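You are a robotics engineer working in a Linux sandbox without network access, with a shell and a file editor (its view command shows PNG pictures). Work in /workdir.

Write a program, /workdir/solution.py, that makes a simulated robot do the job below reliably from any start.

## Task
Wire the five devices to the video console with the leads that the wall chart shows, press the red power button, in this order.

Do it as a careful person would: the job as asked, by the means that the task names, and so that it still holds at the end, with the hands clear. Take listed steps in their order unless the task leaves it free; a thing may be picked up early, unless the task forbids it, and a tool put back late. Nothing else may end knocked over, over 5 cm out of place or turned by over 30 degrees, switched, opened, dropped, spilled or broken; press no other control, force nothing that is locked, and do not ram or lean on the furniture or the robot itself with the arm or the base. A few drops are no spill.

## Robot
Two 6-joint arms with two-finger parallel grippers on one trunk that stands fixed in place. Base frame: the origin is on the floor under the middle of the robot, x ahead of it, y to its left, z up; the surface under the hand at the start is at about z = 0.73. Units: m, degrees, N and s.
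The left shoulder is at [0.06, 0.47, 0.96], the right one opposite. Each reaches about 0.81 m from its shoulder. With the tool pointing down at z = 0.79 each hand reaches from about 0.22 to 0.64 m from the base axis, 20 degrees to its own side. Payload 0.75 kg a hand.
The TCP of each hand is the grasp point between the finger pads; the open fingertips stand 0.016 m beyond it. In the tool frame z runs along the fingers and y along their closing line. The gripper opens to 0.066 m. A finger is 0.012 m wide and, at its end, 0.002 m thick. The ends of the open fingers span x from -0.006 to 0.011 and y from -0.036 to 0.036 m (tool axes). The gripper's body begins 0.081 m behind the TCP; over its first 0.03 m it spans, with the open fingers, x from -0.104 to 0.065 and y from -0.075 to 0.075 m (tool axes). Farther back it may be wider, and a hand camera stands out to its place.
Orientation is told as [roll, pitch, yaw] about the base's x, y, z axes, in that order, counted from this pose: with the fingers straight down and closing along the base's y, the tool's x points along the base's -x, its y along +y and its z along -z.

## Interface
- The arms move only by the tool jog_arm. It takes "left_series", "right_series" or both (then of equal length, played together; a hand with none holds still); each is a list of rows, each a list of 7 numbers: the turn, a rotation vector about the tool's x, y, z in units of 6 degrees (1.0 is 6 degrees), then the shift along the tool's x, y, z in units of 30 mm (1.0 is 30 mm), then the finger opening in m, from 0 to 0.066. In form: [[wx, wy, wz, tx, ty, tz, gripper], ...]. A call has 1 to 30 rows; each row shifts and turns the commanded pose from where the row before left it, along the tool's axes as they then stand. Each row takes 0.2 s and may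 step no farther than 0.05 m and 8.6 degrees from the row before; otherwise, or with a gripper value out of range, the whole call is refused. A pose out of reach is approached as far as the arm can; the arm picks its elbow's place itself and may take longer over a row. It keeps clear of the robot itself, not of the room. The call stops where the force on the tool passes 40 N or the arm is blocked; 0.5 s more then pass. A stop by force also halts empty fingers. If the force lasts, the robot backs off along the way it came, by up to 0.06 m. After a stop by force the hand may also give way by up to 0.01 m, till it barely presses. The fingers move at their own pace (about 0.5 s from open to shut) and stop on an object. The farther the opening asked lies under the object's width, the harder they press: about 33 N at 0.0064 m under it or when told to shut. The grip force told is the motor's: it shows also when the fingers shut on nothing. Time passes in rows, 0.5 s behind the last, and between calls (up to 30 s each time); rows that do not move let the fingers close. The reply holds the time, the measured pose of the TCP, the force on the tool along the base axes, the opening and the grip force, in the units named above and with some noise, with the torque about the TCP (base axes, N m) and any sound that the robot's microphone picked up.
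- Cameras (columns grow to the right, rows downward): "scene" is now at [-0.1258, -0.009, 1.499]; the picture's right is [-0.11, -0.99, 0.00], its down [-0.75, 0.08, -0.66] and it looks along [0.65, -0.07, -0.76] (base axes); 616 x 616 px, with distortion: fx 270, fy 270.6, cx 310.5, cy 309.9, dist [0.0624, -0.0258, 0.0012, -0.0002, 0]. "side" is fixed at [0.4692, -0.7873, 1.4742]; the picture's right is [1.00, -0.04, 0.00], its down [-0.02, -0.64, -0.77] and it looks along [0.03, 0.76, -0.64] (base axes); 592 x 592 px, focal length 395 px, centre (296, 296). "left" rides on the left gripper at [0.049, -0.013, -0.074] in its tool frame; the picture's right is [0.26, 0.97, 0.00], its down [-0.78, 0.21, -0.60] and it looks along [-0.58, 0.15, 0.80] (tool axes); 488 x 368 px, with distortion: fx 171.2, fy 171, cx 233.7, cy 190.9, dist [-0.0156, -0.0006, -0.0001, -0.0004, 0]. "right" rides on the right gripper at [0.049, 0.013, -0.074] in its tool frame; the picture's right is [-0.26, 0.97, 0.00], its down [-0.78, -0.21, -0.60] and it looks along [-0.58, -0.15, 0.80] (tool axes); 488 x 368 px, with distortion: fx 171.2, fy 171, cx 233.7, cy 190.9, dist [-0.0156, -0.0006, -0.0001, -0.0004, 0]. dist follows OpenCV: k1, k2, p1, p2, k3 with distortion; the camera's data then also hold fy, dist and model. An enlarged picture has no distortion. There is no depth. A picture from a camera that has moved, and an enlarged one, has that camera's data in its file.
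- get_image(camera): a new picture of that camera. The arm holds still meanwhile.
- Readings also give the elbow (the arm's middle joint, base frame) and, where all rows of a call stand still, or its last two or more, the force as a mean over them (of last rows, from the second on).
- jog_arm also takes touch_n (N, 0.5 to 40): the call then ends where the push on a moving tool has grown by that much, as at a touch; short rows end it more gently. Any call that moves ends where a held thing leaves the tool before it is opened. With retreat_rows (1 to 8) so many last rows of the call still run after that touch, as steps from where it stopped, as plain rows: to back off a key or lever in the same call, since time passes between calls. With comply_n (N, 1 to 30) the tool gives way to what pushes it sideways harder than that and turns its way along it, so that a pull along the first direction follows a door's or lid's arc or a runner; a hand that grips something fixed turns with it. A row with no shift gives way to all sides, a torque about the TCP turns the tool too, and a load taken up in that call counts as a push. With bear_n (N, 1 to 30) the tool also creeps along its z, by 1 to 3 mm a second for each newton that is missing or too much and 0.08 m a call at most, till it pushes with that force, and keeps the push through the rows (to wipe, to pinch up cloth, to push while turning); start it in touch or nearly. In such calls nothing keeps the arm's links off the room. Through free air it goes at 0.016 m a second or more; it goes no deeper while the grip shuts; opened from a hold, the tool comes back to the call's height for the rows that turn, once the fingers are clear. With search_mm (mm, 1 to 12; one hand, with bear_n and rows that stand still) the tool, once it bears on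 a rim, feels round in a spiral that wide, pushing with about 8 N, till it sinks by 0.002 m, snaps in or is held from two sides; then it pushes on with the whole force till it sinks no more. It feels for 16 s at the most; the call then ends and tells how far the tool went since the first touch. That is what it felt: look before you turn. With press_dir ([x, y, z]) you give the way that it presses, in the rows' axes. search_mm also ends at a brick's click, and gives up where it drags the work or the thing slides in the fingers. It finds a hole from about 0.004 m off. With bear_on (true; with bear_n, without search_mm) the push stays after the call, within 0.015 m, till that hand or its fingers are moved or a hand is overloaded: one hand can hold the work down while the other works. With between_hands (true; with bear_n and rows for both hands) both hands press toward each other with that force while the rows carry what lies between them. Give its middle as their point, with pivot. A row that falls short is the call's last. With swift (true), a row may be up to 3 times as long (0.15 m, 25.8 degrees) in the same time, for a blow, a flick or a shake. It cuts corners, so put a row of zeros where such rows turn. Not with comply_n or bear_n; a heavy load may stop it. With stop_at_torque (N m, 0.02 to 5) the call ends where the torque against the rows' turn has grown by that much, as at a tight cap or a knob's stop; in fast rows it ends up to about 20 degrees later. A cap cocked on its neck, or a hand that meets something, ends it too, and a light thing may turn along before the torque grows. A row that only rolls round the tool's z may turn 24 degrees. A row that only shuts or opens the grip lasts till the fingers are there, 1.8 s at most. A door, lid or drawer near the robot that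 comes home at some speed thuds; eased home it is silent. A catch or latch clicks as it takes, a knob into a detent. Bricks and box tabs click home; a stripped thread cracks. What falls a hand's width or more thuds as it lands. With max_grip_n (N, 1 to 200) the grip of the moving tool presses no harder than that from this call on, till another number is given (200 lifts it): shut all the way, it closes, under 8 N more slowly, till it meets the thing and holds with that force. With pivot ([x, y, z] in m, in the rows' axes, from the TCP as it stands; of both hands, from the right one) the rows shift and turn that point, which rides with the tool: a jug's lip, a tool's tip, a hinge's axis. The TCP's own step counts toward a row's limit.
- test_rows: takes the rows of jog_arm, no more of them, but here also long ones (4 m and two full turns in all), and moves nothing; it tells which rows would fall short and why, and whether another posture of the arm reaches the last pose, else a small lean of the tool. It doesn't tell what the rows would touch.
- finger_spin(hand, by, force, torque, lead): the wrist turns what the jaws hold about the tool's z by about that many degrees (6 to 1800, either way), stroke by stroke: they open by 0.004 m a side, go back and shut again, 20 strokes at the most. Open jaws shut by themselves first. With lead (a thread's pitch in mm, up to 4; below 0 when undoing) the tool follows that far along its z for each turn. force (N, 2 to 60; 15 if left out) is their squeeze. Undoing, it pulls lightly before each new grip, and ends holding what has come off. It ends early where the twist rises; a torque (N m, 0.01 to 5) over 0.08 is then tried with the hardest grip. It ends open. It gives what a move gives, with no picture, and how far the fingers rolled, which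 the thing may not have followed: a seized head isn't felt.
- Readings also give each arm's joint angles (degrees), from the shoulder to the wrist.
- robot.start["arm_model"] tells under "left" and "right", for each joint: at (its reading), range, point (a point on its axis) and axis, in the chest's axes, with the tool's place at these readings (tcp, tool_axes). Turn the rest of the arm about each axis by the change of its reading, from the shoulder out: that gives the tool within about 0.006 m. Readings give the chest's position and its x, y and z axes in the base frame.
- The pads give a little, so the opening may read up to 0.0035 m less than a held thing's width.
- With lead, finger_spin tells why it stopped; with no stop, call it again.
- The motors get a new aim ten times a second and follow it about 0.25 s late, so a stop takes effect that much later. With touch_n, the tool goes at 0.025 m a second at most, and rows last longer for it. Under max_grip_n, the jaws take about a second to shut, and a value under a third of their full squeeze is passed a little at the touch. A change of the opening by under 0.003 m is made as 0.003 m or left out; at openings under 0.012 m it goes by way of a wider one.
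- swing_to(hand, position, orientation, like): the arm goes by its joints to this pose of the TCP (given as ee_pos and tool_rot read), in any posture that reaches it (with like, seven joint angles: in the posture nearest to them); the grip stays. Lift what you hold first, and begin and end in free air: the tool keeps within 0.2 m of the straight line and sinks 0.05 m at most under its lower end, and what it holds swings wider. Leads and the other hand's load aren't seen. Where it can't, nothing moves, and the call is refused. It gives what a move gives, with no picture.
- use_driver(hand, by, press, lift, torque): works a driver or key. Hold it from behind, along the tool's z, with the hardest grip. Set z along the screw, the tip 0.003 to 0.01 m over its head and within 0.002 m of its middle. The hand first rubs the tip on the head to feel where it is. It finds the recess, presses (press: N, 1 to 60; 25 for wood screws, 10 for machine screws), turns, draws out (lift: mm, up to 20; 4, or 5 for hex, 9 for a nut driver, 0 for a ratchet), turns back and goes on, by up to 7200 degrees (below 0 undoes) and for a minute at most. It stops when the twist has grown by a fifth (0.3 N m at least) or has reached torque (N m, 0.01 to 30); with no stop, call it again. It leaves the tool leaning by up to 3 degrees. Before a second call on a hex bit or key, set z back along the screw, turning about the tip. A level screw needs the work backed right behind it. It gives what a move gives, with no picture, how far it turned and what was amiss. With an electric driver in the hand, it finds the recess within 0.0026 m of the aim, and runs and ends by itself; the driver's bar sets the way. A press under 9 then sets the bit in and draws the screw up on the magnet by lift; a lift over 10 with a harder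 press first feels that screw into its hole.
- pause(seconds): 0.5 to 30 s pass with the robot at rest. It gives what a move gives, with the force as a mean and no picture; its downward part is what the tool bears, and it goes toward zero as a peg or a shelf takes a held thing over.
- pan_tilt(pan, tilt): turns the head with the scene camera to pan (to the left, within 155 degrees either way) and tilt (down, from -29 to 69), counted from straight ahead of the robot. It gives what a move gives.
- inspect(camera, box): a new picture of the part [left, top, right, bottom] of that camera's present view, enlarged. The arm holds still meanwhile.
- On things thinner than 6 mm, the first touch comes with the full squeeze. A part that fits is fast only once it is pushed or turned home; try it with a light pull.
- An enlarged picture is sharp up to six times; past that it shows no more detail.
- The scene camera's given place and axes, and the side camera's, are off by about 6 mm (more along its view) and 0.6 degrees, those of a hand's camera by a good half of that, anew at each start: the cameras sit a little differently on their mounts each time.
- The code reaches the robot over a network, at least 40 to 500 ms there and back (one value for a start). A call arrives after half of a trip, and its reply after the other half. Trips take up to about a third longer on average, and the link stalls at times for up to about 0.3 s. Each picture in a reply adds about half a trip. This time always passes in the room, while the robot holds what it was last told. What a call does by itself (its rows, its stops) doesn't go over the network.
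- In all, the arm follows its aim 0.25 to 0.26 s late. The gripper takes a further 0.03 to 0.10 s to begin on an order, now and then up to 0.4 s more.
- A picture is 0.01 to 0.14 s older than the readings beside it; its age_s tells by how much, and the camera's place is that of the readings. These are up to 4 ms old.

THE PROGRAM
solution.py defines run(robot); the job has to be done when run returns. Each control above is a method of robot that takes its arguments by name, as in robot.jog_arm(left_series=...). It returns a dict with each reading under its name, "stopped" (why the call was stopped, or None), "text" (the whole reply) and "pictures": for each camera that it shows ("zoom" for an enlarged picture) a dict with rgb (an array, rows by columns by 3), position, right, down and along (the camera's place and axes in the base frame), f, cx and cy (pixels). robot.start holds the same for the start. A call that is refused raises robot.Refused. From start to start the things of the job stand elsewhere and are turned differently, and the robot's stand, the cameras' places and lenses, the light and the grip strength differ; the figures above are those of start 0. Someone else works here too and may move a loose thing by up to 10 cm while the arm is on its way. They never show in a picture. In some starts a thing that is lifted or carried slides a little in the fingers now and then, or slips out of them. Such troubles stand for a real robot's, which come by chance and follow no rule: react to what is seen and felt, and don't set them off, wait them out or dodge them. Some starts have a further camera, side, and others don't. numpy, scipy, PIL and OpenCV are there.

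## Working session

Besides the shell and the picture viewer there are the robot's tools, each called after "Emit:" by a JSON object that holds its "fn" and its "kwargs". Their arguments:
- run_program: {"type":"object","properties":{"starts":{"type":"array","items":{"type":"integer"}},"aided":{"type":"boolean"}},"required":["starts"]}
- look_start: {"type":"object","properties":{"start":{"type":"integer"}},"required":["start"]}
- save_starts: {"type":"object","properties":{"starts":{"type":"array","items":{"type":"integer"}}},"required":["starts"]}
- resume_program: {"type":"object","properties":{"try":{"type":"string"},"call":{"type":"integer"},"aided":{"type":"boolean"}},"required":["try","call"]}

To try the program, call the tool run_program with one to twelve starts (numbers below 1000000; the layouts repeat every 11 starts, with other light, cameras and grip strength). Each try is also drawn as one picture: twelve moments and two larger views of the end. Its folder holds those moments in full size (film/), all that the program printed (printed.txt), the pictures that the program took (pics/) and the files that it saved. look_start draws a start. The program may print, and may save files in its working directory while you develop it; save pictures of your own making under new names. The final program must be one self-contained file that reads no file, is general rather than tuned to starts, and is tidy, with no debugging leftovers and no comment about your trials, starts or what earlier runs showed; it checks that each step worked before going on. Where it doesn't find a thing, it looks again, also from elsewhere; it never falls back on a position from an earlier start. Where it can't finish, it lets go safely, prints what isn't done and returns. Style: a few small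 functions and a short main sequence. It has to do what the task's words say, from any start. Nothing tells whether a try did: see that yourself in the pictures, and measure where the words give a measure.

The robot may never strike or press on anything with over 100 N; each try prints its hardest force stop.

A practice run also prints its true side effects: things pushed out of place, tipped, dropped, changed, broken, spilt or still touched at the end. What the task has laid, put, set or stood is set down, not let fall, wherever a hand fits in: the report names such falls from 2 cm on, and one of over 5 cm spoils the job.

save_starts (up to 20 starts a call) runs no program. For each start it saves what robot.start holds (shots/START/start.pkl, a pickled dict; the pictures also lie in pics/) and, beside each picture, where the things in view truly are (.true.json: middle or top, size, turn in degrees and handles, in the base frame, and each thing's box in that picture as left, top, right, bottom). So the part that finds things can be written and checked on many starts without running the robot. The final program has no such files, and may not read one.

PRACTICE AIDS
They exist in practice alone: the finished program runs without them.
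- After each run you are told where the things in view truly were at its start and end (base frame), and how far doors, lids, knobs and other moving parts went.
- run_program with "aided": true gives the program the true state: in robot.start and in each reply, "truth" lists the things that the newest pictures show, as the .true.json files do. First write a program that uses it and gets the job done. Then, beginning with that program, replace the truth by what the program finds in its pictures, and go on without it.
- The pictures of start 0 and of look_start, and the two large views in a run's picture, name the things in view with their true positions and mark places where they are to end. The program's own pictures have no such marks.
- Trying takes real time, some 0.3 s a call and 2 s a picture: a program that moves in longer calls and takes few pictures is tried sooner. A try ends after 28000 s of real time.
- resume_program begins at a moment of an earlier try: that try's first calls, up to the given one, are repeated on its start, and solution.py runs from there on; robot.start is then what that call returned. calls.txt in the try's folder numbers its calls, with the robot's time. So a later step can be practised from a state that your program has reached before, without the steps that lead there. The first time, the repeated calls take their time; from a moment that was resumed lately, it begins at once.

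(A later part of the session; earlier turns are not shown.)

View /workdir/tmp/a.png

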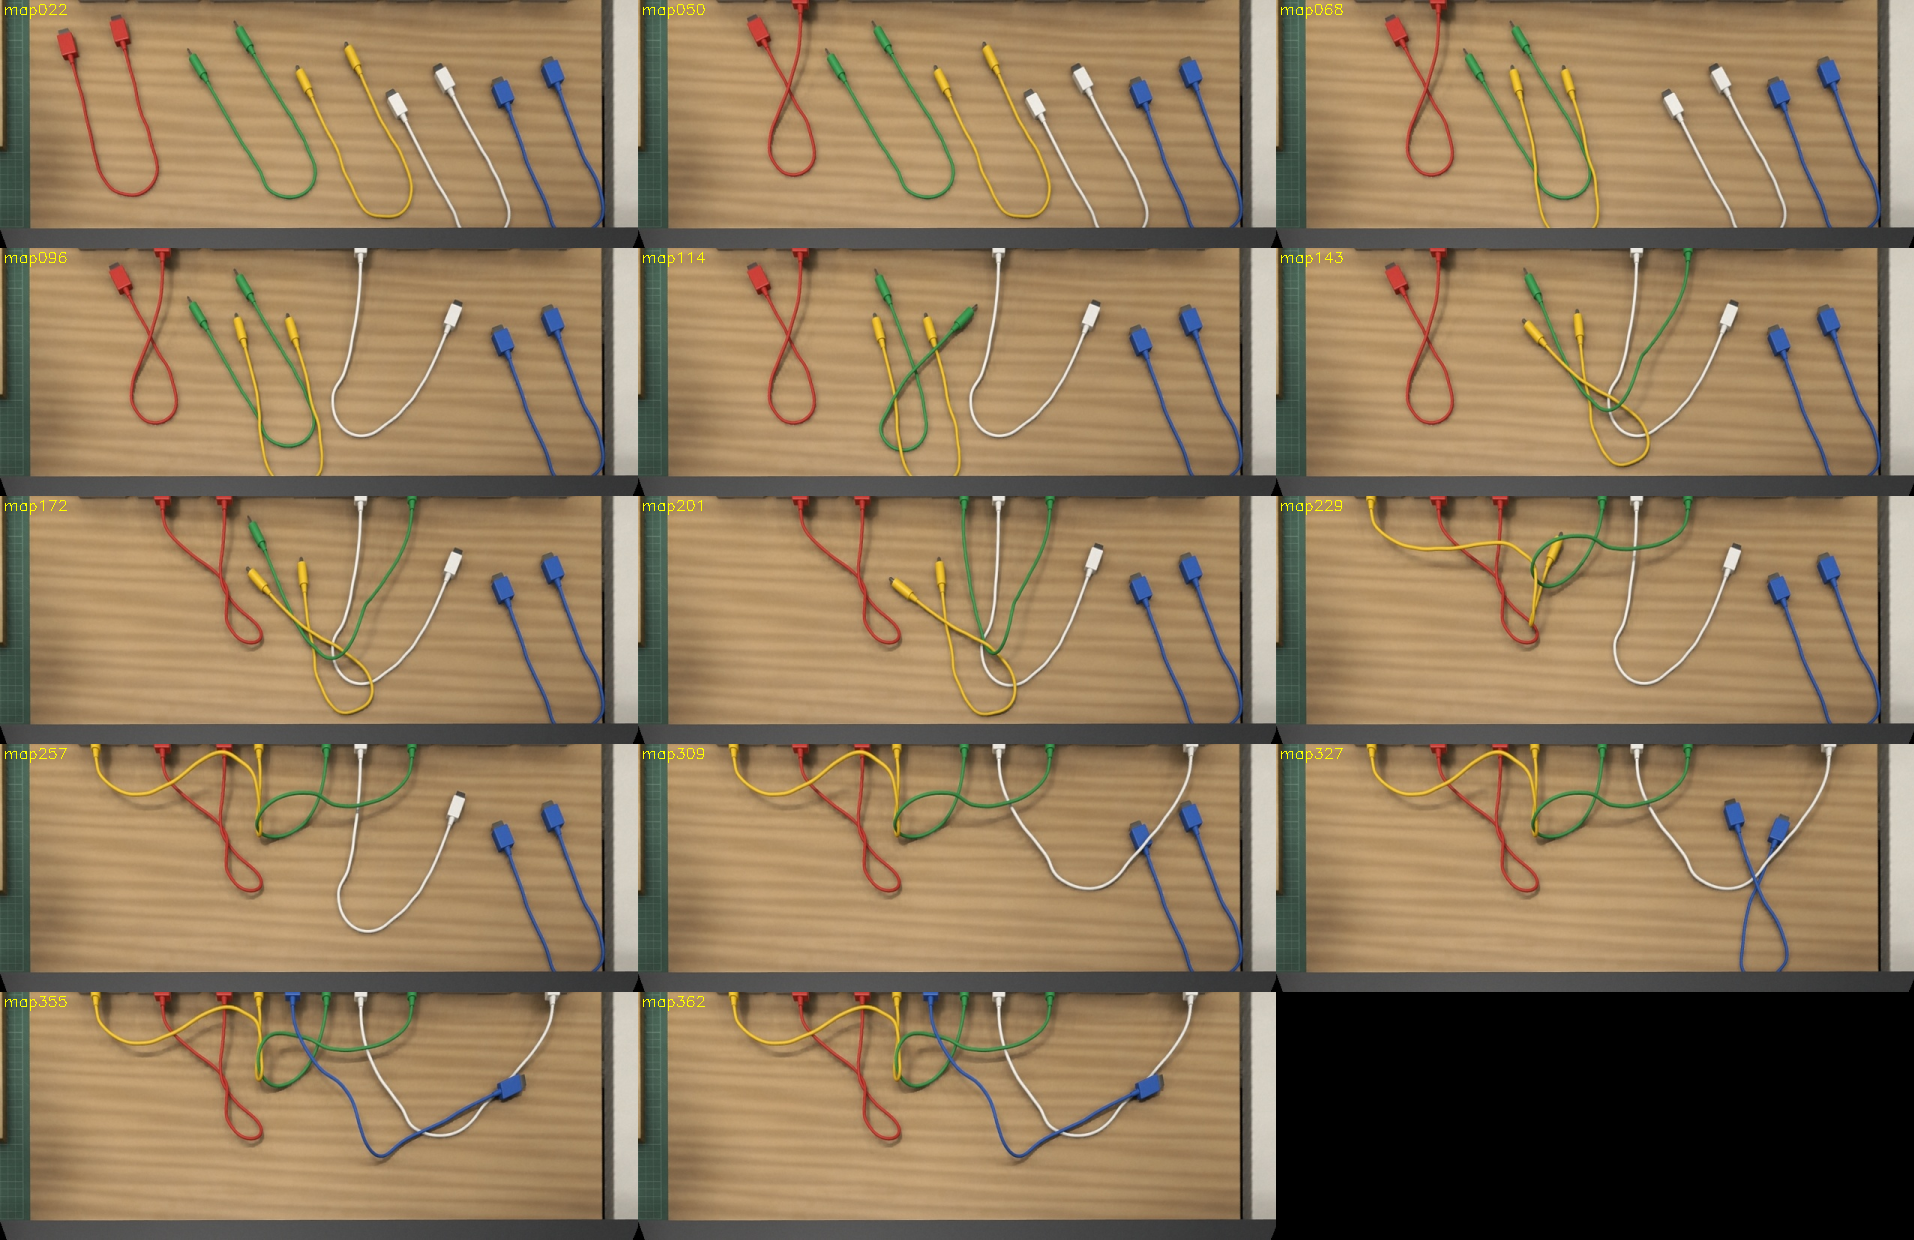

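View /workdir/tmp/b.png

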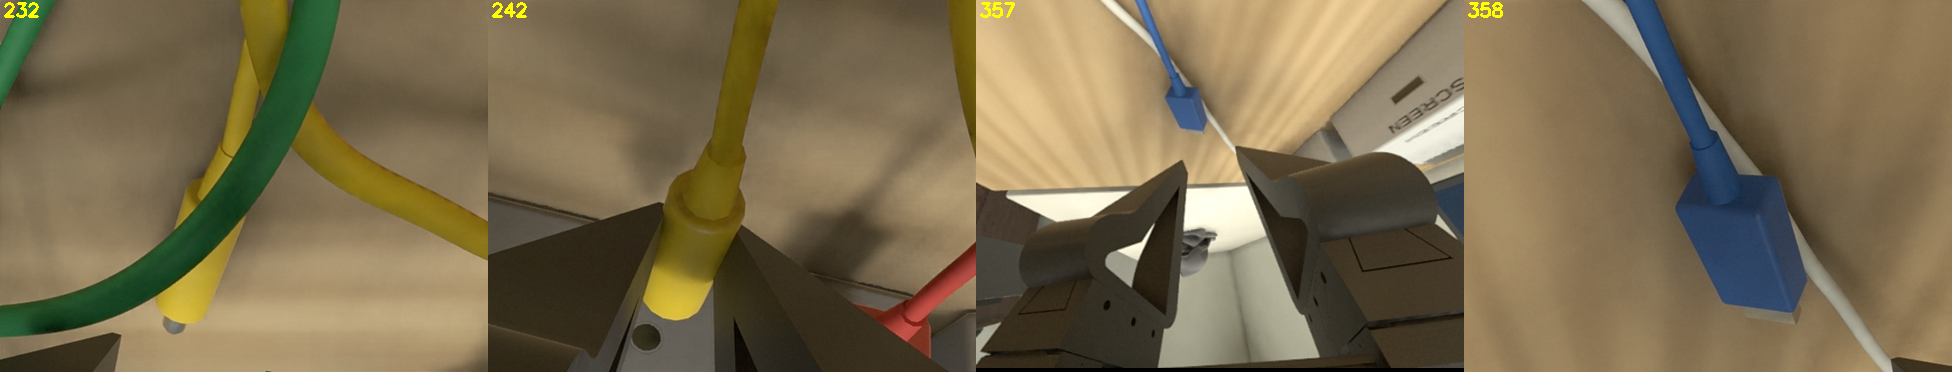

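```bash
cd /workdir && wc -l src/*.py dev/*.py && cat src/a_geometry.py src/b_fit.py
```

```text
    93 src/a_geometry.py
   175 src/b_fit.py
   165 src/c_things.py
   201 src/d_arm.py
   292 src/e_job.py
    28 dev/base0.py
    75 dev/base1.py
     9 dev/build.py
    96 dev/dbg.py
     1 dev/exp.py
    17 dev/geo.py
    25 dev/k1.py
     8 dev/k2.py
    16 dev/k3.py
    23 dev/kin.py
    48 dev/m1.py
    19 dev/m10.py
     9 dev/m11.py
    26 dev/m12.py
    30 dev/m13.py
    35 dev/m2.py
    25 dev/m3.py
    44 dev/m4.py
    21 dev/m5.py
    22 dev/m6.py
    17 dev/m7.py
    42 dev/m8.py
    42 dev/m9.py
    16 dev/mont.py
    13 dev/pic.py
    13 dev/plot.py
    14 dev/replay.py
    11 dev/show.py
    16 dev/t1.py
    26 dev/t2.py
    27 dev/t3.py
    16 dev/t4.py
    12 dev/t5.py
     7 dev/v1.py
     5 dev/v2.py
    12 dev/v3.py
    25 dev/vis1.py
   100 dev/vis2.py
    52 dev/vis3.py
  1969 total
"""Wire five devices to the video console as the wall chart shows, then press the power button.

Places are given in the row frame. Its origin is on the desk under the middle of the console's
front, x runs into the sockets, y to the left and z up. A plug's frame sits on the front of its
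body, with x along its nose.
"""
from collections import Counter, namedtuple

import cv2
import numpy as np
from scipy.linalg import block_diag
from scipy.spatial.transform import Rotation

Kind = namedtuple("Kind", "flat width height rounding nose hole")
BARREL = Kind(False, 0.012, 0.012, 0.0010, 0.010, (0.0065, 0.0065))
JACK = Kind(False, 0.012, 0.012, 0.0006, 0.014, (0.0045, 0.0045))
HDMI = Kind(True, 0.020, 0.011, 0.0015, 0.009, (0.01525, 0.0057))
USB = Kind(True, 0.016, 0.010, 0.0017, 0.009, (0.0133, 0.0057))
BODY, SLEEVE = 0.028, 0.010

Socket = namedtuple("Socket", "name y kind")
DEVICES = [Socket("key light", 0.255, BARREL), Socket("studio camera", 0.168, HDMI),
           Socket("desk microphone", -0.1544, JACK), Socket("preview screen", -0.2434, HDMI),
           Socket("video drive", -0.3357, USB)]
PORTS = [Socket("console CAM", 0.088, HDMI), Socket("console LIGHT", 0.044, BARREL),
         Socket("console SCREEN", 0.0, HDMI), Socket("console MIC", -0.044, JACK),
         Socket("console DRIVE", -0.088, USB)]
CASES = [(0.2855, 0.2235), (0.209, 0.127), (0.1125, -0.1125), (-0.125, -0.185), (-0.1975, -0.2895),
         (-0.3055, -0.3675)]
SOCKET_Z, CASE_TOP, CASE_DEPTH = 0.028, 0.0522, 0.109
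COLOURS = ("red", "yellow", "green", "blue", "white")


class Trouble(Exception):
    """A step did not work."""


# ---------------------------------------------------------------- geometry

def pose(rotation, position):
    T = np.eye(4)
    T[:3, :3], T[:3, 3] = rotation, position
    return T


def shift(x=0.0, y=0.0, z=0.0):
    return pose(np.eye(3), (x, y, z))


def turn(axes, degrees):
    return pose(Rotation.from_euler(axes, degrees, degrees=True).as_matrix(), 0)


def twist(six):
    """The pose of a shift and a rotation vector."""
    return pose(cv2.Rodrigues(np.array(six[3:], float))[0], six[:3])


def untwist(T):
    return np.r_[T[:3, 3], Rotation.from_matrix(T[:3, :3]).as_rotvec()]


def inv(T):
    return pose(T[:3, :3].T, -T[:3, :3].T @ T[:3, 3])


def apply(T, points):
    return np.asarray(points) @ T[:3, :3].T + T[:3, 3]


def adjoint(T):
    """Turns a small twist in the frame T into the same motion in the frame that T is given in."""
    R = T[:3, :3]
    return np.block([[R, np.cross(T[:3, 3], R.T).T], [np.zeros((3, 3)), R]])


def spread(metres, degrees):
    """The covariance of a twist."""
    return np.diag(np.r_[np.ones(3) * metres, np.ones(3) * np.radians(degrees)] ** 2)


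def unit(v):
    return v / np.maximum(np.linalg.norm(v, axis=-1, keepdims=True), 1e-12)


def heading(T):
    return np.degrees(np.arctan2(T[1, 0], T[0, 0]))


def grid(*axes):
    return np.stack(np.meshgrid(*axes, indexing="ij"), -1).reshape(-1, len(axes))


# ---------------------------------------------------------------- fitting models to pictures

def sample(image, uv):
    at = uv.reshape(-1, uv.shape[-2], 2).astype(np.float32)
    values = cv2.remap(image, at[..., 0], at[..., 1], cv2.INTER_LINEAR, borderMode=cv2.BORDER_REPLICATE)
    return values.reshape(uv.shape[:-1] + image.shape[2:])


class View:
    """A picture with its lens and the camera pose that came with it."""

    def __init__(self, picture, gains=1.0):
        self.rgb = (picture["rgb"] * np.asarray(gains)).astype(np.float32)
        self.size = np.array(self.rgb.shape[1::-1])
        self.focal = np.array([picture["f"], picture.get("fy", picture["f"])])
        self.centre = np.array([picture["cx"], picture["cy"]]) - 0.5
        self.dist = picture.get("dist", np.zeros(5))
        axes = np.array([picture["right"], picture["down"], picture["along"]]).T
        self.pose = pose(Rotation.from_matrix(axes).as_matrix(), picture["position"])
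        self.hidden = np.zeros(self.rgb.shape[:2], np.uint8)

    def pixels(self, T, points):
        """Where points of the frame T (given in the camera's frame) lie in the picture."""
        p = apply(T, points)
        x, y = np.moveaxis(p[..., :2] / np.maximum(p[..., 2:], 1e-3), -1, 0)
        k1, k2, p1, p2, k3 = self.dist
        r = np.minimum(x * x + y * y, 4)
        bent = [x * k + 2 * p1 * x * y + p2 * (r + 2 * x * x), y * k + p1 * (r + 2 * y * y) + 2 * p2 * x * y]
        return np.stack(bent, -1) * self.focal + self.centre

    def shows(self, uv):
        return (uv > 3).all(-1) & (uv < self.size - 4).all(-1) & (sample(self.hidden, uv) == 0)

    def hide(self, T, points, margin=0.0004):
        """Marks what lies behind the hull of these points as not to be used."""
        points = (points[:, None] + margin * np.r_[np.eye(3), -np.eye(3)]).reshape(-1, 3)
        uv = np.clip(self.pixels(T, points), -8000, 8000)
        cv2.fillConvexPoly(self.hidden, cv2.convexHull(uv.round().astype(np.int32)), 1)

    def tones(self):
        """Two planes that rise by about 1 at a clear edge: lightness, and the brown of the desk."""
        light = self.rgb.mean(2) + 20
        return np.dstack([4 * np.log(light), 4.8 * (self.rgb[..., 0] - self.rgb[..., 2]) / light])


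def edge_line(start, end, rising, plane, step):
    """Edge samples: point, tangent, the way in which the plane's value rises, the plane's number."""
    start, end = np.array(start, float), np.array(end, float)
    n = max(2, int(np.linalg.norm(end - start) / step))
    points = start + np.outer((np.arange(n) + 0.5) / n, end - start)
    return np.c_[points, np.tile(np.r_[unit(end - start), rising, plane], (n, 1))]


def project_edges(view, T, edges):
    uv = view.pixels(T, edges[:, :3])
    along, rising = (view.pixels(T, edges[:, :3] + 1e-4 * edges[:, k:k + 3]) - uv for k in (3, 6))
    along = unit(along)
    across = np.c_[-along[:, 1], along[:, 0]]
    return uv, along, across * np.sign((across * rising).sum(1))[:, None]


def find_edges(view, T, edges, planes, reach):
    """Seeks each edge across its line. Gives its pixel, its normal, its weight and whether it is in view.

    A single plane only picks the edge; the picture's own colours then place it.
    """
    uv, along, across = project_edges(view, T, edges)
    rows, steps = np.arange(len(edges)), np.arange(-reach - 3, reach + 3.1, 0.5)
    path = uv[:, None] + steps[:, None] * across[:, None]
    band = [path + k * along[:, None] for k in (-1, 0, 1)]
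    level = sum(sample(planes, b) for b in band) / 3
    if planes.ndim == 2:
        shade = sum(sample(view.rgb, b) for b in band)
    else:
        level = level[rows, :, edges[:, 9].astype(int)]
        shade = level[..., None]
    clear, steps = view.shows(path), steps[3:-3]
    rise = (level[:, 6:] - level[:, :-6]) * (clear[:, 6:] & clear[:, :-6])
    best = (rise * (1 - 0.4 * (steps / reach) ** 2)).argmax(1)
    change = shade[:, 5:-1] - shade[:, 1:-5]
    change = (change * unit(change[rows, best])[:, None]).sum(2) * (abs(steps - steps[best, None]) <= 3)
    peak = np.clip(change - 0.5 * change.max(1, keepdims=True), 1e-9, None)
    seen = clear[:, len(steps) // 2] & clear[:, len(steps) // 2 + 6]
    weight = np.clip(3 * rise[rows, best] - 0.6, 0, 1) * seen * (abs(steps[best]) < reach)
    return uv + (peak @ steps / peak.sum(1))[:, None] * across, across, weight, seen


def contrast(view, T, edges, plane, width):
    """How well these edges lie on rises of the plane."""
    uv, _, across = project_edges(view, T, edges)
    return np.clip(sample(plane, uv + width * across) - sample(plane, uv - width * across), -1, 1) @ view.shows(uv)


Fit = namedtuple("Fit", "pose covariance share")


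def fit_edges(view, planes, edges_at, prior, covariance, reaches, start=None):
    """Moves a model onto its edges in the picture; share tells how many of them were met."""
    T, stiffness = prior if start is None else start, np.linalg.inv(covariance)
    for reach in reaches:
        edges = edges_at(T)
        target, across, weight, seen = find_edges(view, T, edges, planes, reach)
        points, scale = edges[:, :3], max(reach / 4, 0.6)
        for _ in range(3):
            uv = view.pixels(T, points)
            miss = ((target - uv) * across).sum(1)
            slope = np.array([((view.pixels(T @ twist(d), points) - uv) * across).sum(1)
                              for d in np.eye(6) * 1e-6]) * 1e6
            pull = slope * 0.25 * weight / (scale + miss ** 2 / scale) ** 2
            total = pull @ slope.T + stiffness
            T = T @ twist(np.linalg.solve(total, pull @ miss - stiffness @ untwist(inv(prior) @ T)))
    return Fit(T, np.linalg.inv(total), ((weight > 0.3) & (abs(miss) < 1.2)).sum() / max(seen.sum(), 12))


# ---------------------------------------------------------------- the row of devices

def case_edges():
    edges = [edge_line((CASE_DEPTH, 0.108, CASE_TOP), (CASE_DEPTH, -0.108, CASE_TOP), (1, 0, 1), 1, 0.003)]
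    for left, right in CASES:
        for z, rising, plane in ((SOCKET_Z - 0.0251, -1, 1), (SOCKET_Z + 0.0221, 1, 0)):
            edges.append(edge_line((0, left - 0.004, z), (0, right + 0.004, z), (0, 0, rising), plane, 0.003))
    return np.vstack(edges)


def hole_edges(socket):
    w, h = np.array(socket.kind.hole) / 2
    if socket.kind.flat:
        corners = np.array([(0, w, h), (0, -w, h), (0, -w, -h), (0, w, -h)])
    else:
        corners = np.array([(0, w * np.cos(a), h * np.sin(a)) for a in np.arange(12) * np.pi / 6]) * 1.02
    edges = np.vstack([edge_line(0.9 * a + 0.1 * b, 0.1 * a + 0.9 * b, unit(a + b), 0, 0.0014)
                       for a, b in zip(corners, np.roll(corners, 1, 0))])
    return edges + np.r_[0, socket.y, SOCKET_Z, np.zeros(7)]


def search_row(view, prior, covariance):
    """Improves a rough guess at the row's pose: the cases are grey and the desk round them is brown."""
    brown = cv2.GaussianBlur(np.clip(view.tones()[..., 1] - 1.5, -0.7, 0.7), (0, 0), 2)
    y = np.linspace(-0.36, 0.28, 40)
    grey = np.r_[grid([0], y, [0.008, 0.03]), grid([0.02], y, [CASE_TOP]), grid([0.1], y[16:32], [CASE_TOP])]
    desk = np.r_[grid([-0.008, -0.025], y, [0]), grid([0.12], y[16:32], [CASE_TOP]),
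                 grid(np.linspace(0, 0.06, 10), [-0.382, 0.3], [0.025])]
    points, sign = np.r_[grey, desk], np.r_[-np.ones(len(grey)), np.ones(len(desk))]

    def agreement(T):
        uv = view.pixels(T, points)
        return sample(brown, uv) @ (sign * view.shows(uv))

    T, rng = prior, np.random.default_rng(0)
    for scale in (1.2, 0.8, 0.5, 0.25, 0.1):
        guesses = rng.multivariate_normal(np.zeros(6), covariance * scale ** 2, 600)
        T = max([T] + [T @ twist(d) for d in guesses], key=agreement)
    return T


def fit_row(view, prior, covariance, sockets, start=None):
    """Fits the long edges of the cases, slides along them onto the open sockets, and fits both."""
    planes, cases, eye = view.tones(), case_edges(), inv(prior)[:3, 3]
    cases = cases[abs(cases[:, 1] - eye[1]) < max(0.25, 1.3 * np.hypot(eye[0], eye[2]))]
    holes = np.vstack([hole_edges(s) for s in sockets] + [cases[:1]])
    T = fit_edges(view, planes, lambda _: cases, prior, covariance, (9, 6, 4), start).pose
    light = cv2.GaussianBlur(planes[..., 0], (0, 0), 0.7)
    side = 3 * covariance[1, 1] ** 0.5
    slides = grid([0], sorted(np.arange(-side, side, 0.0007), key=abs), [0, -0.001, 0.001])
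    T = max((T @ shift(*d) for d in slides), key=lambda T: contrast(view, T, holes, light, 1.5))
    return fit_edges(view, planes, lambda _: np.r_[cases, holes], prior, covariance, (4, 3, 2.5, 2.5), T)


def white_balance(view, T):
    """Gains that make the top of the cases a light grey."""
    uv = view.pixels(T, grid([0.024, 0.032], np.linspace(-0.1, 0.1, 40), [CASE_TOP]))
    return 160 / np.median(sample(view.rgb, uv)[view.shows(uv)], 0)
```

```bash
cd /workdir && cat src/c_things.py src/d_arm.py
```

```text
# ---------------------------------------------------------------- leads, chart and fingers

def likeness(rgb, colour):
    """0 on the desk, 1 on a lead of this colour."""
    red, green, blue = np.moveaxis(np.log(cv2.GaussianBlur(rgb, (0, 0), 0.6) + 12), -1, 0)
    a, b = red - green, green - blue
    tests = {"red": [(a - 0.25) / 0.6],
             "yellow": [(b - 0.4) / 0.6, (a + 0.2) / 0.3],
             "green": [(0.1 - a) / 0.65, b / 0.4],
             "blue": [(0.05 - b) / 0.5, (0.1 - a) / 0.4],
             "white": [1.3 - np.hypot(a, b - 0.04) / 0.22, (blue - 4.2) / 0.6]}
    return np.clip(np.min(tests[colour], 0), 0, 1)


class DeskMap:
    """The desk from above, a millimetre to the pixel."""

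    def __init__(self, views, T, low, high):
        x, y = (np.arange(a, b, 0.001) for a, b in zip(low, high))
        self.low, self.rgb = np.array(low), np.zeros((len(x), len(y), 3), np.float32)
        for view in views:
            uv = view.pixels(T, grid(x, y, [0.0055]).reshape(len(x), len(y), 3))
            self.rgb = np.where(view.shows(uv)[..., None], sample(view.rgb, uv), self.rgb)
        self.layers = {colour: likeness(self.rgb, colour) for colour in COLOURS}

    def at(self, layer, points):
        return sample(layer, (points[..., 1::-1] - self.low[::-1]) * 1000)

    def clutter(self, T, points, but=None):
        """How much of these points of the frame T is taken up by leads."""
        layers = [layer for colour, layer in self.layers.items() if colour != but]
        spots = apply(T, np.c_[points, np.zeros(len(points))])
        return np.clip(2.5 * np.max([self.at(layer, spots) for layer in layers], 0) - 0.75, 0, 1).mean()

    def plugs(self, colour, kind):
        """The poses of the plugs of this colour, the clearest first."""
        layer, half = self.layers[colour], kind.width / 2
        blobs = cv2.GaussianBlur(layer, (0, 0), 4) - 0.6 * cv2.GaussianBlur(layer, (0, 0), 20)
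        peaks = np.argwhere((blobs == cv2.dilate(blobs, np.ones((13, 13)))) & (blobs > 0.42))
        along = np.linspace(-0.012, 0.012, 7)
        patches = [grid(along, [half - 0.0012, half - 0.002]), grid(along, [0.0012 - half, 0.002 - half]),
                   grid(np.linspace(-0.017, -0.032, 14), [0]), grid(along, [-half - 0.003, half + 0.003]),
                   grid(along / 3, [-0.0065, 0.0065]) - (0.023, 0), grid(along / 3, [-0.003, 0.003]) + (0.023, 0)]

        def scores(places):
            spin, middle = np.exp(1j * np.radians(places[:, 2:])), places[:, :1] + 1j * places[:, 1:2]
            spots = [middle + spin * (points @ [1, 1j]) for points in patches]
            left, right, cord, beside, behind, ahead = (self.at(layer, np.dstack([s.real, s.imag])).mean(1) for s in spots)
            return 0.7 * np.minimum(left, right) + 0.3 * cord - 0.6 * beside - 0.3 * behind - 0.2 * ahead

        found, near = [], np.linspace(-1, 1, 9)
        for peak in peaks[np.argsort(-blobs[tuple(peaks.T)])][:40]:
            best = np.r_[self.low + peak / 1000, 0]
            for metres, angles in ((0.008, np.arange(-180, 180, 8)), (0.002, near * 6)):
                places = best + grid(near * metres, near * metres, angles)
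                best = places[scores(places).argmax()]
            found.append((scores(best[None])[0], *best))
        plugs = []
        for score, x, y, angle in sorted(found, reverse=True):
            plug = shift(x, y, kind.height / 2) @ turn("z", angle) @ shift(BODY / 2)
            if score > 0.65 and all(np.hypot(*(middle_of(p) - (x, y))) > 0.011 for p in plugs):
                plugs.append(plug)
        return plugs


def middle_of(plug):
    return apply(plug, (-BODY / 2, 0, 0))[:2]


def turned_part(profile):
    angles = np.arange(48) * np.pi / 24
    return np.array([(x, r * np.cos(a), r * np.sin(a)) for x, r in profile for a in angles])


def plug_parts(kind):
    """Points on the body and on the sleeve of a plug, each of them convex."""
    r, arc = kind.rounding, np.radians(np.arange(0, 91, 15))
    if kind.flat:
        a, b = grid(arc, arc).T
        corner = r * np.c_[np.sin(a), np.cos(a) * np.cos(b), np.cos(a) * np.sin(b)] - r
        corner += np.array([BODY, kind.width, kind.height]) / 2
        body = np.vstack([corner * signs for signs in grid(*[(-1, 1)] * 3)]) - (BODY / 2, 0, 0)
    else:
        body = turned_part([(x + way * r * (np.sin(a) - 1), kind.width / 2 + r * (np.cos(a) - 1))
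                            for x, way in ((-BODY, -1), (0, 1)) for a in arc])
    return body, turned_part([(-BODY, 0.004), (-BODY - SLEEVE, 0.00275)])


def plug_edges(view, T, parts):
    """The outline of a plug's body and sleeve, as seen in this view."""
    pixels = [view.pixels(T, part).astype(np.float32) for part in parts]
    hulls = [cv2.convexHull(uv, returnPoints=False)[:, 0] for uv in pixels]
    cable = cv2.convexHull(view.pixels(T, turned_part([(-BODY - SLEEVE, 0.002), (-0.05, 0.003)])).astype(np.float32))
    covers, edges = [uv[hull] for uv, hull in zip(pixels, hulls)] + [cable], []
    for k in (0, 1):
        ring = np.r_[hulls[k], hulls[k][0]]
        run = np.r_[0, np.cumsum(np.linalg.norm(np.diff(pixels[k][ring], axis=0), axis=1))]
        stops = np.arange(0, run[-1], max(3, run[-1] / 150))
        points = np.array([np.interp(stops, run, column) for column in parts[k][ring].T]).T
        along = unit(np.diff(parts[k][ring], axis=0))[np.searchsorted(run, stops, "right") - 1]
        free = [all(cv2.pointPolygonTest(c, tuple(uv), True) < -2 for c in covers[:k] + covers[k + 1:])
                for uv in view.pixels(T, points).tolist()]
        edges.append(np.c_[points, along, unit(parts[k].mean(0) - points), 0 * stops][free])
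    return np.vstack(edges)


def fit_plug(view, colour, kind, prior, covariance):
    """Seeks a plug's outline within three standard deviations of the prior, then fits it."""
    parts, plane = plug_parts(kind), likeness(view.rgb, colour)
    if colour == "white":
        plane = cv2.GaussianBlur(np.log(view.rgb + 12), (0, 0), 0.6) @ np.float32([-2.6, 0, 4])
    T, rng = prior, np.random.default_rng(0)
    for scale, blur in ((1.2, 5), (0.4, 3), (0.15, 2)):
        edges, soft = plug_edges(view, T, parts), cv2.GaussianBlur(plane, (0, 0), blur)
        guesses = rng.multivariate_normal(np.zeros(6), covariance * scale ** 2, 500)
        T = max([T] + [T @ twist(d) for d in guesses], key=lambda T: contrast(view, T, edges, soft, blur))
    return fit_edges(view, plane, lambda T: plug_edges(view, T, parts), prior, covariance, (8, 6, 4, 3, 3), T)


def read_chart(view, T):
    """Follows the coloured lines from the device boxes down to the console bar. Gives each colour's sockets."""
    z, y = np.arange(0.5, 0.06, -0.001), np.arange(0.35, -0.4, -0.001)
    wall = sample(view.rgb, view.pixels(T, grid([0.35], y, z).reshape(len(y), len(z), 3))).transpose(1, 0, 2).copy()
    dark = (wall.max(2) < 0.6 * np.median(wall.max(2))).astype(np.uint8)
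    left, bar, width, _ = cv2.boundingRect(cv2.morphologyEx(dark[:350], cv2.MORPH_OPEN, np.ones((3, 301))))
    ends = {}
    for colour in COLOURS[:4]:
        lines = likeness(wall, colour)[max(bar - width // 3, 0):bar, left:left + width] > 0.4
        rows = np.nonzero(lines.sum(1) > 1)[0]
        if len(rows) > 20:
            ends[colour] = [int(5 * np.median(np.nonzero(lines[part])[1]) / width) for part in (rows[:8], rows[-8:])]
    spare = [set(range(5)) - set(taken) for taken in zip(*ends.values())]
    if len(ends) < 4 or any(len(s) != 1 for s in spare):
        raise Trouble("the wall chart could not be read")
    ends["white"] = [s.pop() for s in spare]
    wiring = {colour: [DEVICES[device], PORTS[port]] for colour, (device, port) in ends.items()}
    if any(device.kind != port.kind for device, port in wiring.values()):
        raise Trouble("the wall chart does not agree with the sockets")
    return wiring


FINGER = [np.array([(0.006, 0, 0.016), (-0.001, 0, 0.016), (0.006, 0.002, 0.016), (-0.028, 0.0078, -0.058),
                    (0.019, 0.006, -0.045), (0.019, 0.028, -0.045), (-0.028, 0.03, -0.058)]),
          np.array([(0.0255, 0.009, -0.046), (0.0255, 0.029, -0.046), (0.021, 0.04, -0.07), (-0.028, 0.0078, -0.058),
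                    (-0.028, 0.008, -0.085), (-0.028, 0.04, -0.085), (0.021, 0.009, -0.07)])]
FINGER_LINES = [((0.006, -0.0002, 0.016), (-0.0012, -0.0002, 0.016), (0, -1, 0)),
                ((-0.0012, -0.0002, 0.016), (-0.0146, 0.0037, -0.02), (0, -1, 0)),
                ((0.0075, 0.0035, 0.0177), (0.0145, 0.0166, -0.015), (1, 0, 1))]


def fit_fingers(view, prior, opening):
    """Finds the tool in a hand camera's frame by the outline of its open fingers."""
    edges = []
    for side in ((1, -1, 1), (1, 1, 1)):
        for start, end, rising in FINGER_LINES:
            start, end = (np.array([start, end]) + (0, opening / 2, 0)) * side
            edges.append(edge_line(0.87 * start + 0.13 * end, 0.1 * start + 0.9 * end, np.multiply(rising, side), 0, 0.001))
    edges, planes = np.vstack(edges), view.tones()
    light, steps = cv2.GaussianBlur(planes[..., 0], (0, 0), 1) / 3, np.arange(-0.012, 0.0121, 0.001)
    start = max((shift(*d) @ prior for d in grid(steps, steps, [-0.004, 0, 0.004])),
                key=lambda T: contrast(view, T, edges, light, 2.5))
    eye = adjoint(inv(prior))
    return fit_edges(view, planes, lambda _: edges, prior, eye @ spread(0.004, 0.4) @ eye.T, (6, 5, 4, 3, 3), start)


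# ---------------------------------------------------------------- an arm

OPEN, TILT = 0.066, 30
DOWN = np.diag([-1.0, 1.0, -1.0, 1.0])
JOINTS = [0, 1, 3, 4, 5, 6]
STIFFNESS = np.array([100, 265, 227, 78, 110, 20])
FRICTION = np.radians([0.35, 0.68, 0.36, 0.12, 0.12, 0.1])
SAG = np.radians([0, -0.4, 0.25, -0.85, 0.1, 0.45])
MOST_LAG = np.array([0.01, 0.01, 0.01, 0.07, 0.07, 0.07])


def leaning(tilt):
    """The tool with its fingers down, leaning forward by this angle."""
    return turn("y", -tilt) @ DOWN


class Chain:
    """The kinematics of an arm's six joints."""

    def __init__(self, model, chest):
        self.at, self.limits = np.radians(model["at"])[JOINTS], np.radians(model["range"])[JOINTS]
        self.points, self.axes = np.array(model["point"])[JOINTS] + chest, unit(np.array(model["axis"])[JOINTS])
        self.tool = pose(Rotation.from_matrix(np.array(model["tool_axes"]).T).as_matrix(), np.add(model["tcp"], chest))

    def forward(self, joints):
        """The tool's pose, and its twist for a turn of each joint."""
        T, screws = np.eye(4), []
        for axis, point, angle in zip(self.axes, self.points, joints - self.at):
            screws.append(adjoint(T) @ np.r_[np.cross(point, axis), axis])
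            T = T @ shift(*point) @ twist(np.r_[0, 0, 0, axis * angle]) @ shift(*-point)
        T = T @ self.tool
        return T, adjoint(inv(T)) @ np.array(screws).T

    def inverse(self, target, joints, rounds=30):
        for _ in range(rounds):
            T, slopes = self.forward(joints)
            miss = untwist(inv(T) @ target)
            if abs(miss).max() < 1e-5:
                break
            step = np.linalg.solve(slopes.T @ slopes + 1e-5 * np.eye(6), slopes.T @ miss)
            joints = joints + step * min(1, 0.4 / abs(step).max())
        return joints


class Arm:
    """Moves a tool in the row frame. What its camera sees of the row tells how far off its readings are."""

    def __init__(self, robot, side):
        self.robot, self.side, self.sign = robot, side, 1 if side == "left" else -1
        self.chain = Chain(robot.start["arm_model"][side], robot.start["chest position"])
        self.read(robot.start)
        self.aim, self.opening, self.seen_from = self.reading, OPEN, self.reading
        self.camera = View(robot.start["pictures"][side])
        self.told_mount = self.mount = inv(self.camera.pose) @ self.reading
        self.row, self.gains = np.eye(4), 1.0
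        self.errors, self.lag, self.target = np.zeros(18), np.zeros(6), self.reading
        self.home = shift(0.33, 0.41 * self.sign, 1.03) @ leaning(TILT)
        self.rest = self.chain.inverse(self.home, self.joints)
        self.doubt = block_diag(np.eye(6) * np.radians(2) ** 2, spread(0.003, 0.7), spread(0.01, (0.2, 0.2, 0.6)))

    def read(self, reply):
        def value(name):
            return np.array(reply[f"{self.side}_{name}"])

        self.reading = shift(*value("ee_pos")) @ turn("xyz", value("tool_rot")) @ DOWN
        self.joints = np.radians(value("joint angles"))[JOINTS]
        self.force, self.width, self.heard = value("force"), value("grip_width"), str(reply.get("heard"))

    def true_pose(self, reading, joints):
        """The errors are offsets of the joints, of the tool and of the row."""
        bend = inv(self.chain.forward(joints)[0]) @ self.chain.forward(joints + self.errors[:6])[0]
        return twist(self.errors[12:]) @ inv(self.row) @ reading @ bend @ twist(self.errors[6:12])

    @property
    def tool(self):
        return self.true_pose(self.reading, self.joints)

    def reaches(self, target):
        """Whether the arm gets there from its rest with the elbow bent and the wrist clear of its flip."""
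        way, joints = untwist(inv(self.home) @ self.row @ target), self.rest
        for part in (0.3, 0.6, 0.8, 0.9, 1):
            joints = self.chain.inverse(self.home @ twist(way * part), joints, 6)
        miss = untwist(inv(self.chain.forward(joints)[0]) @ self.row @ target)
        _, _, elbow, roll, bend, spin = np.degrees(joints - self.errors[:6])
        down, aside = bend * np.cos(np.radians(roll)), bend * np.sin(np.radians(roll))
        return abs(miss).max() < 0.001 and elbow > 26 and bend > 0 and abs(spin) < 160 and (
            down > 5 or aside < -7 and roll > -125)

    def aim_for(self, target, before, push):
        """The command that brings the soft joints from one pose to the next, and makes them push there."""
        reading, joints = self.reading, self.joints
        for _ in range(3):
            reading = reading @ inv(self.true_pose(reading, joints)) @ target @ twist(self.lag)
            joints = self.chain.inverse(reading, joints)
        T, slopes = self.chain.forward(joints)
        way = np.linalg.lstsq(slopes, -untwist(inv(target) @ before), rcond=None)[0]
        lead = SAG + FRICTION * np.clip(way / 0.001, -1, 1)
        lead += slopes[:3].T @ target[0, :3] * push / STIFFNESS
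        return reading @ inv(T) @ self.chain.forward(joints + lead)[0]

    def jog(self, aims, pace=0.03, still=2, **options):
        """Takes the commanded pose through these aims. Tells why it was stopped, if it was."""
        rows = []
        for aim in aims:
            way = untwist(inv(self.aim) @ aim)
            n = int(max(np.linalg.norm(way[:3]) / pace, np.degrees(np.linalg.norm(way[3:])) / 6)) + 1
            stops = [twist(way * k / n) for k in range(n + 1)]
            rows += [untwist(inv(a) @ b) for a, b in zip(stops, stops[1:])]
            self.aim = aim
        rows = [[*np.degrees(r[3:]) / 6, *r[:3] / 0.03, self.opening] for r in rows + [np.zeros(6)] * still]
        for k in range(0, len(rows), 30):
            reply = self.robot.jog_arm(**{f"{self.side}_series": np.array(rows[k:k + 30]).tolist()}, **options)
            self.read(reply)
            if reply["stopped"]:
                self.aim = self.reading
                return reply["stopped"]
        return None

    def move(self, *targets, pace=0.03, push=0.0):
        """Goes through these poses, and pushes toward the row with so many newtons."""
        befores = [pose(self.target[:3, :3], self.tool[:3, 3]), *targets]
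        stopped = self.jog([self.aim_for(*pair, push) for pair in zip(targets, befores)], pace)
        self.target = targets[-1]
        if stopped:
            raise Trouble(f"the {self.side} arm was {stopped}")

    def glide(self, *targets):
        """Goes through free air step by step, and makes up for the miss of each step in the next."""
        for target in targets:
            self.move(target, pace=0.004)
            miss = untwist(inv(self.tool) @ target)
            miss[3:] *= np.linalg.norm(miss[3:]) > np.radians(0.8)
            self.lag = np.clip(self.lag + 0.7 * miss, -MOST_LAG, MOST_LAG)

    def grip(self, opening):
        self.opening = opening
        self.jog([], still=4)

    def park(self):
        """Goes out of the head camera's view, and back into the usual posture if it has left it."""
        self.lag, self.target = np.zeros(6), leaning(TILT)
        self.jog([self.home], 0.04)
        if abs(self.joints - self.rest).max() > np.radians(6):
            like = np.insert(np.degrees(self.rest), 2, 0).tolist()
            self.read(self.robot.swing_to(hand=self.side, position=self.home[:3, 3].tolist(),
                                          orientation=[0, -TILT, 0], like=like))
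            self.aim = self.home

    def picture(self, around=None):
        """A picture from the hand, whole or enlarged round these points of the tool frame."""
        if around is None:
            picture = self.robot.get_image(camera=self.side)["pictures"][self.side]
        else:
            uv, size = self.camera.pixels(self.mount, around), self.camera.size
            half = size * np.clip((np.ptp(uv, axis=0) / size).max() / 2, 0.11, 0.45)
            middle = np.clip((uv.min(0) + uv.max(0)) / 2, half, size - half)
            box = np.r_[middle - half, middle + half].astype(int).tolist()
            picture = self.robot.inspect(camera=self.side, box=box)["pictures"]["zoom"]
        view = View(picture, self.gains)
        self.reading = view.pose @ self.told_mount
        return view

    def hide_fingers(self, view, margin=0.0007):
        for part in FINGER:
            for side in ((1, -1, 1), (1, 1, 1)):
                view.hide(self.mount, (part + (0, self.width / 2, 0)) * side, margin)

    def locate(self, view, sockets, search=False):
        """Corrects the arm's errors by the row in this view, as a Kalman filter."""
        way = np.linalg.norm(self.reading[:3, 3] - self.seen_from[:3, 3])
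        self.doubt[6:12, 6:12] += spread(min(0.0001 + 0.01 * way, 0.0015), min(0.03 + 3 * way, 0.4))
        self.seen_from, tool = self.reading, self.tool
        slopes = -np.c_[adjoint(tool) @ self.chain.forward(self.joints + self.errors[:6])[1], adjoint(tool), np.eye(6)]
        prior, covariance = self.mount @ inv(tool), slopes @ self.doubt @ slopes.T
        fit = fit_row(view, prior, covariance, sockets, search_row(view, prior, covariance) if search else None)
        if fit.share < 0.55:
            return False
        gain = self.doubt @ slopes.T @ np.linalg.inv(covariance)
        for _ in range(3):
            self.errors = self.errors + gain @ untwist(self.tool @ inv(self.mount) @ fit.pose)
        self.doubt -= gain @ (covariance - fit.covariance) @ gain.T
        return True

    def calibrate(self, row):
        """Finds how the camera sits on the hand, then looks at the row from three places."""
        self.row, looks, fingers = row, [], []
        for x, y, z, tilt in ((-0.19, 0.16, 0.24, 0), (-0.14, 0.1, 0.16, 15), (-0.11, 0.2, 0.12, TILT)):
            self.move(shift(x, y * self.sign, z) @ leaning(tilt))
            view = self.picture()
            fingers.append(fit_fingers(view, self.told_mount, self.width))
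            looks.append((view, self.reading, self.joints))
        best = max(fingers, key=lambda fit: fit.share)
        self.mount, found = best.pose, 0
        for view, self.reading, self.joints in looks:
            self.hide_fingers(view)
            if self.locate(view, DEVICES + PORTS, search=True):
                found, self.gains = found + 1, white_balance(view, self.mount @ inv(self.tool)) if not found else self.gains
        if best.share < 0.75 or found < 2:
            raise Trouble(f"the {self.side} hand's camera did not find its fingers and the console")
```

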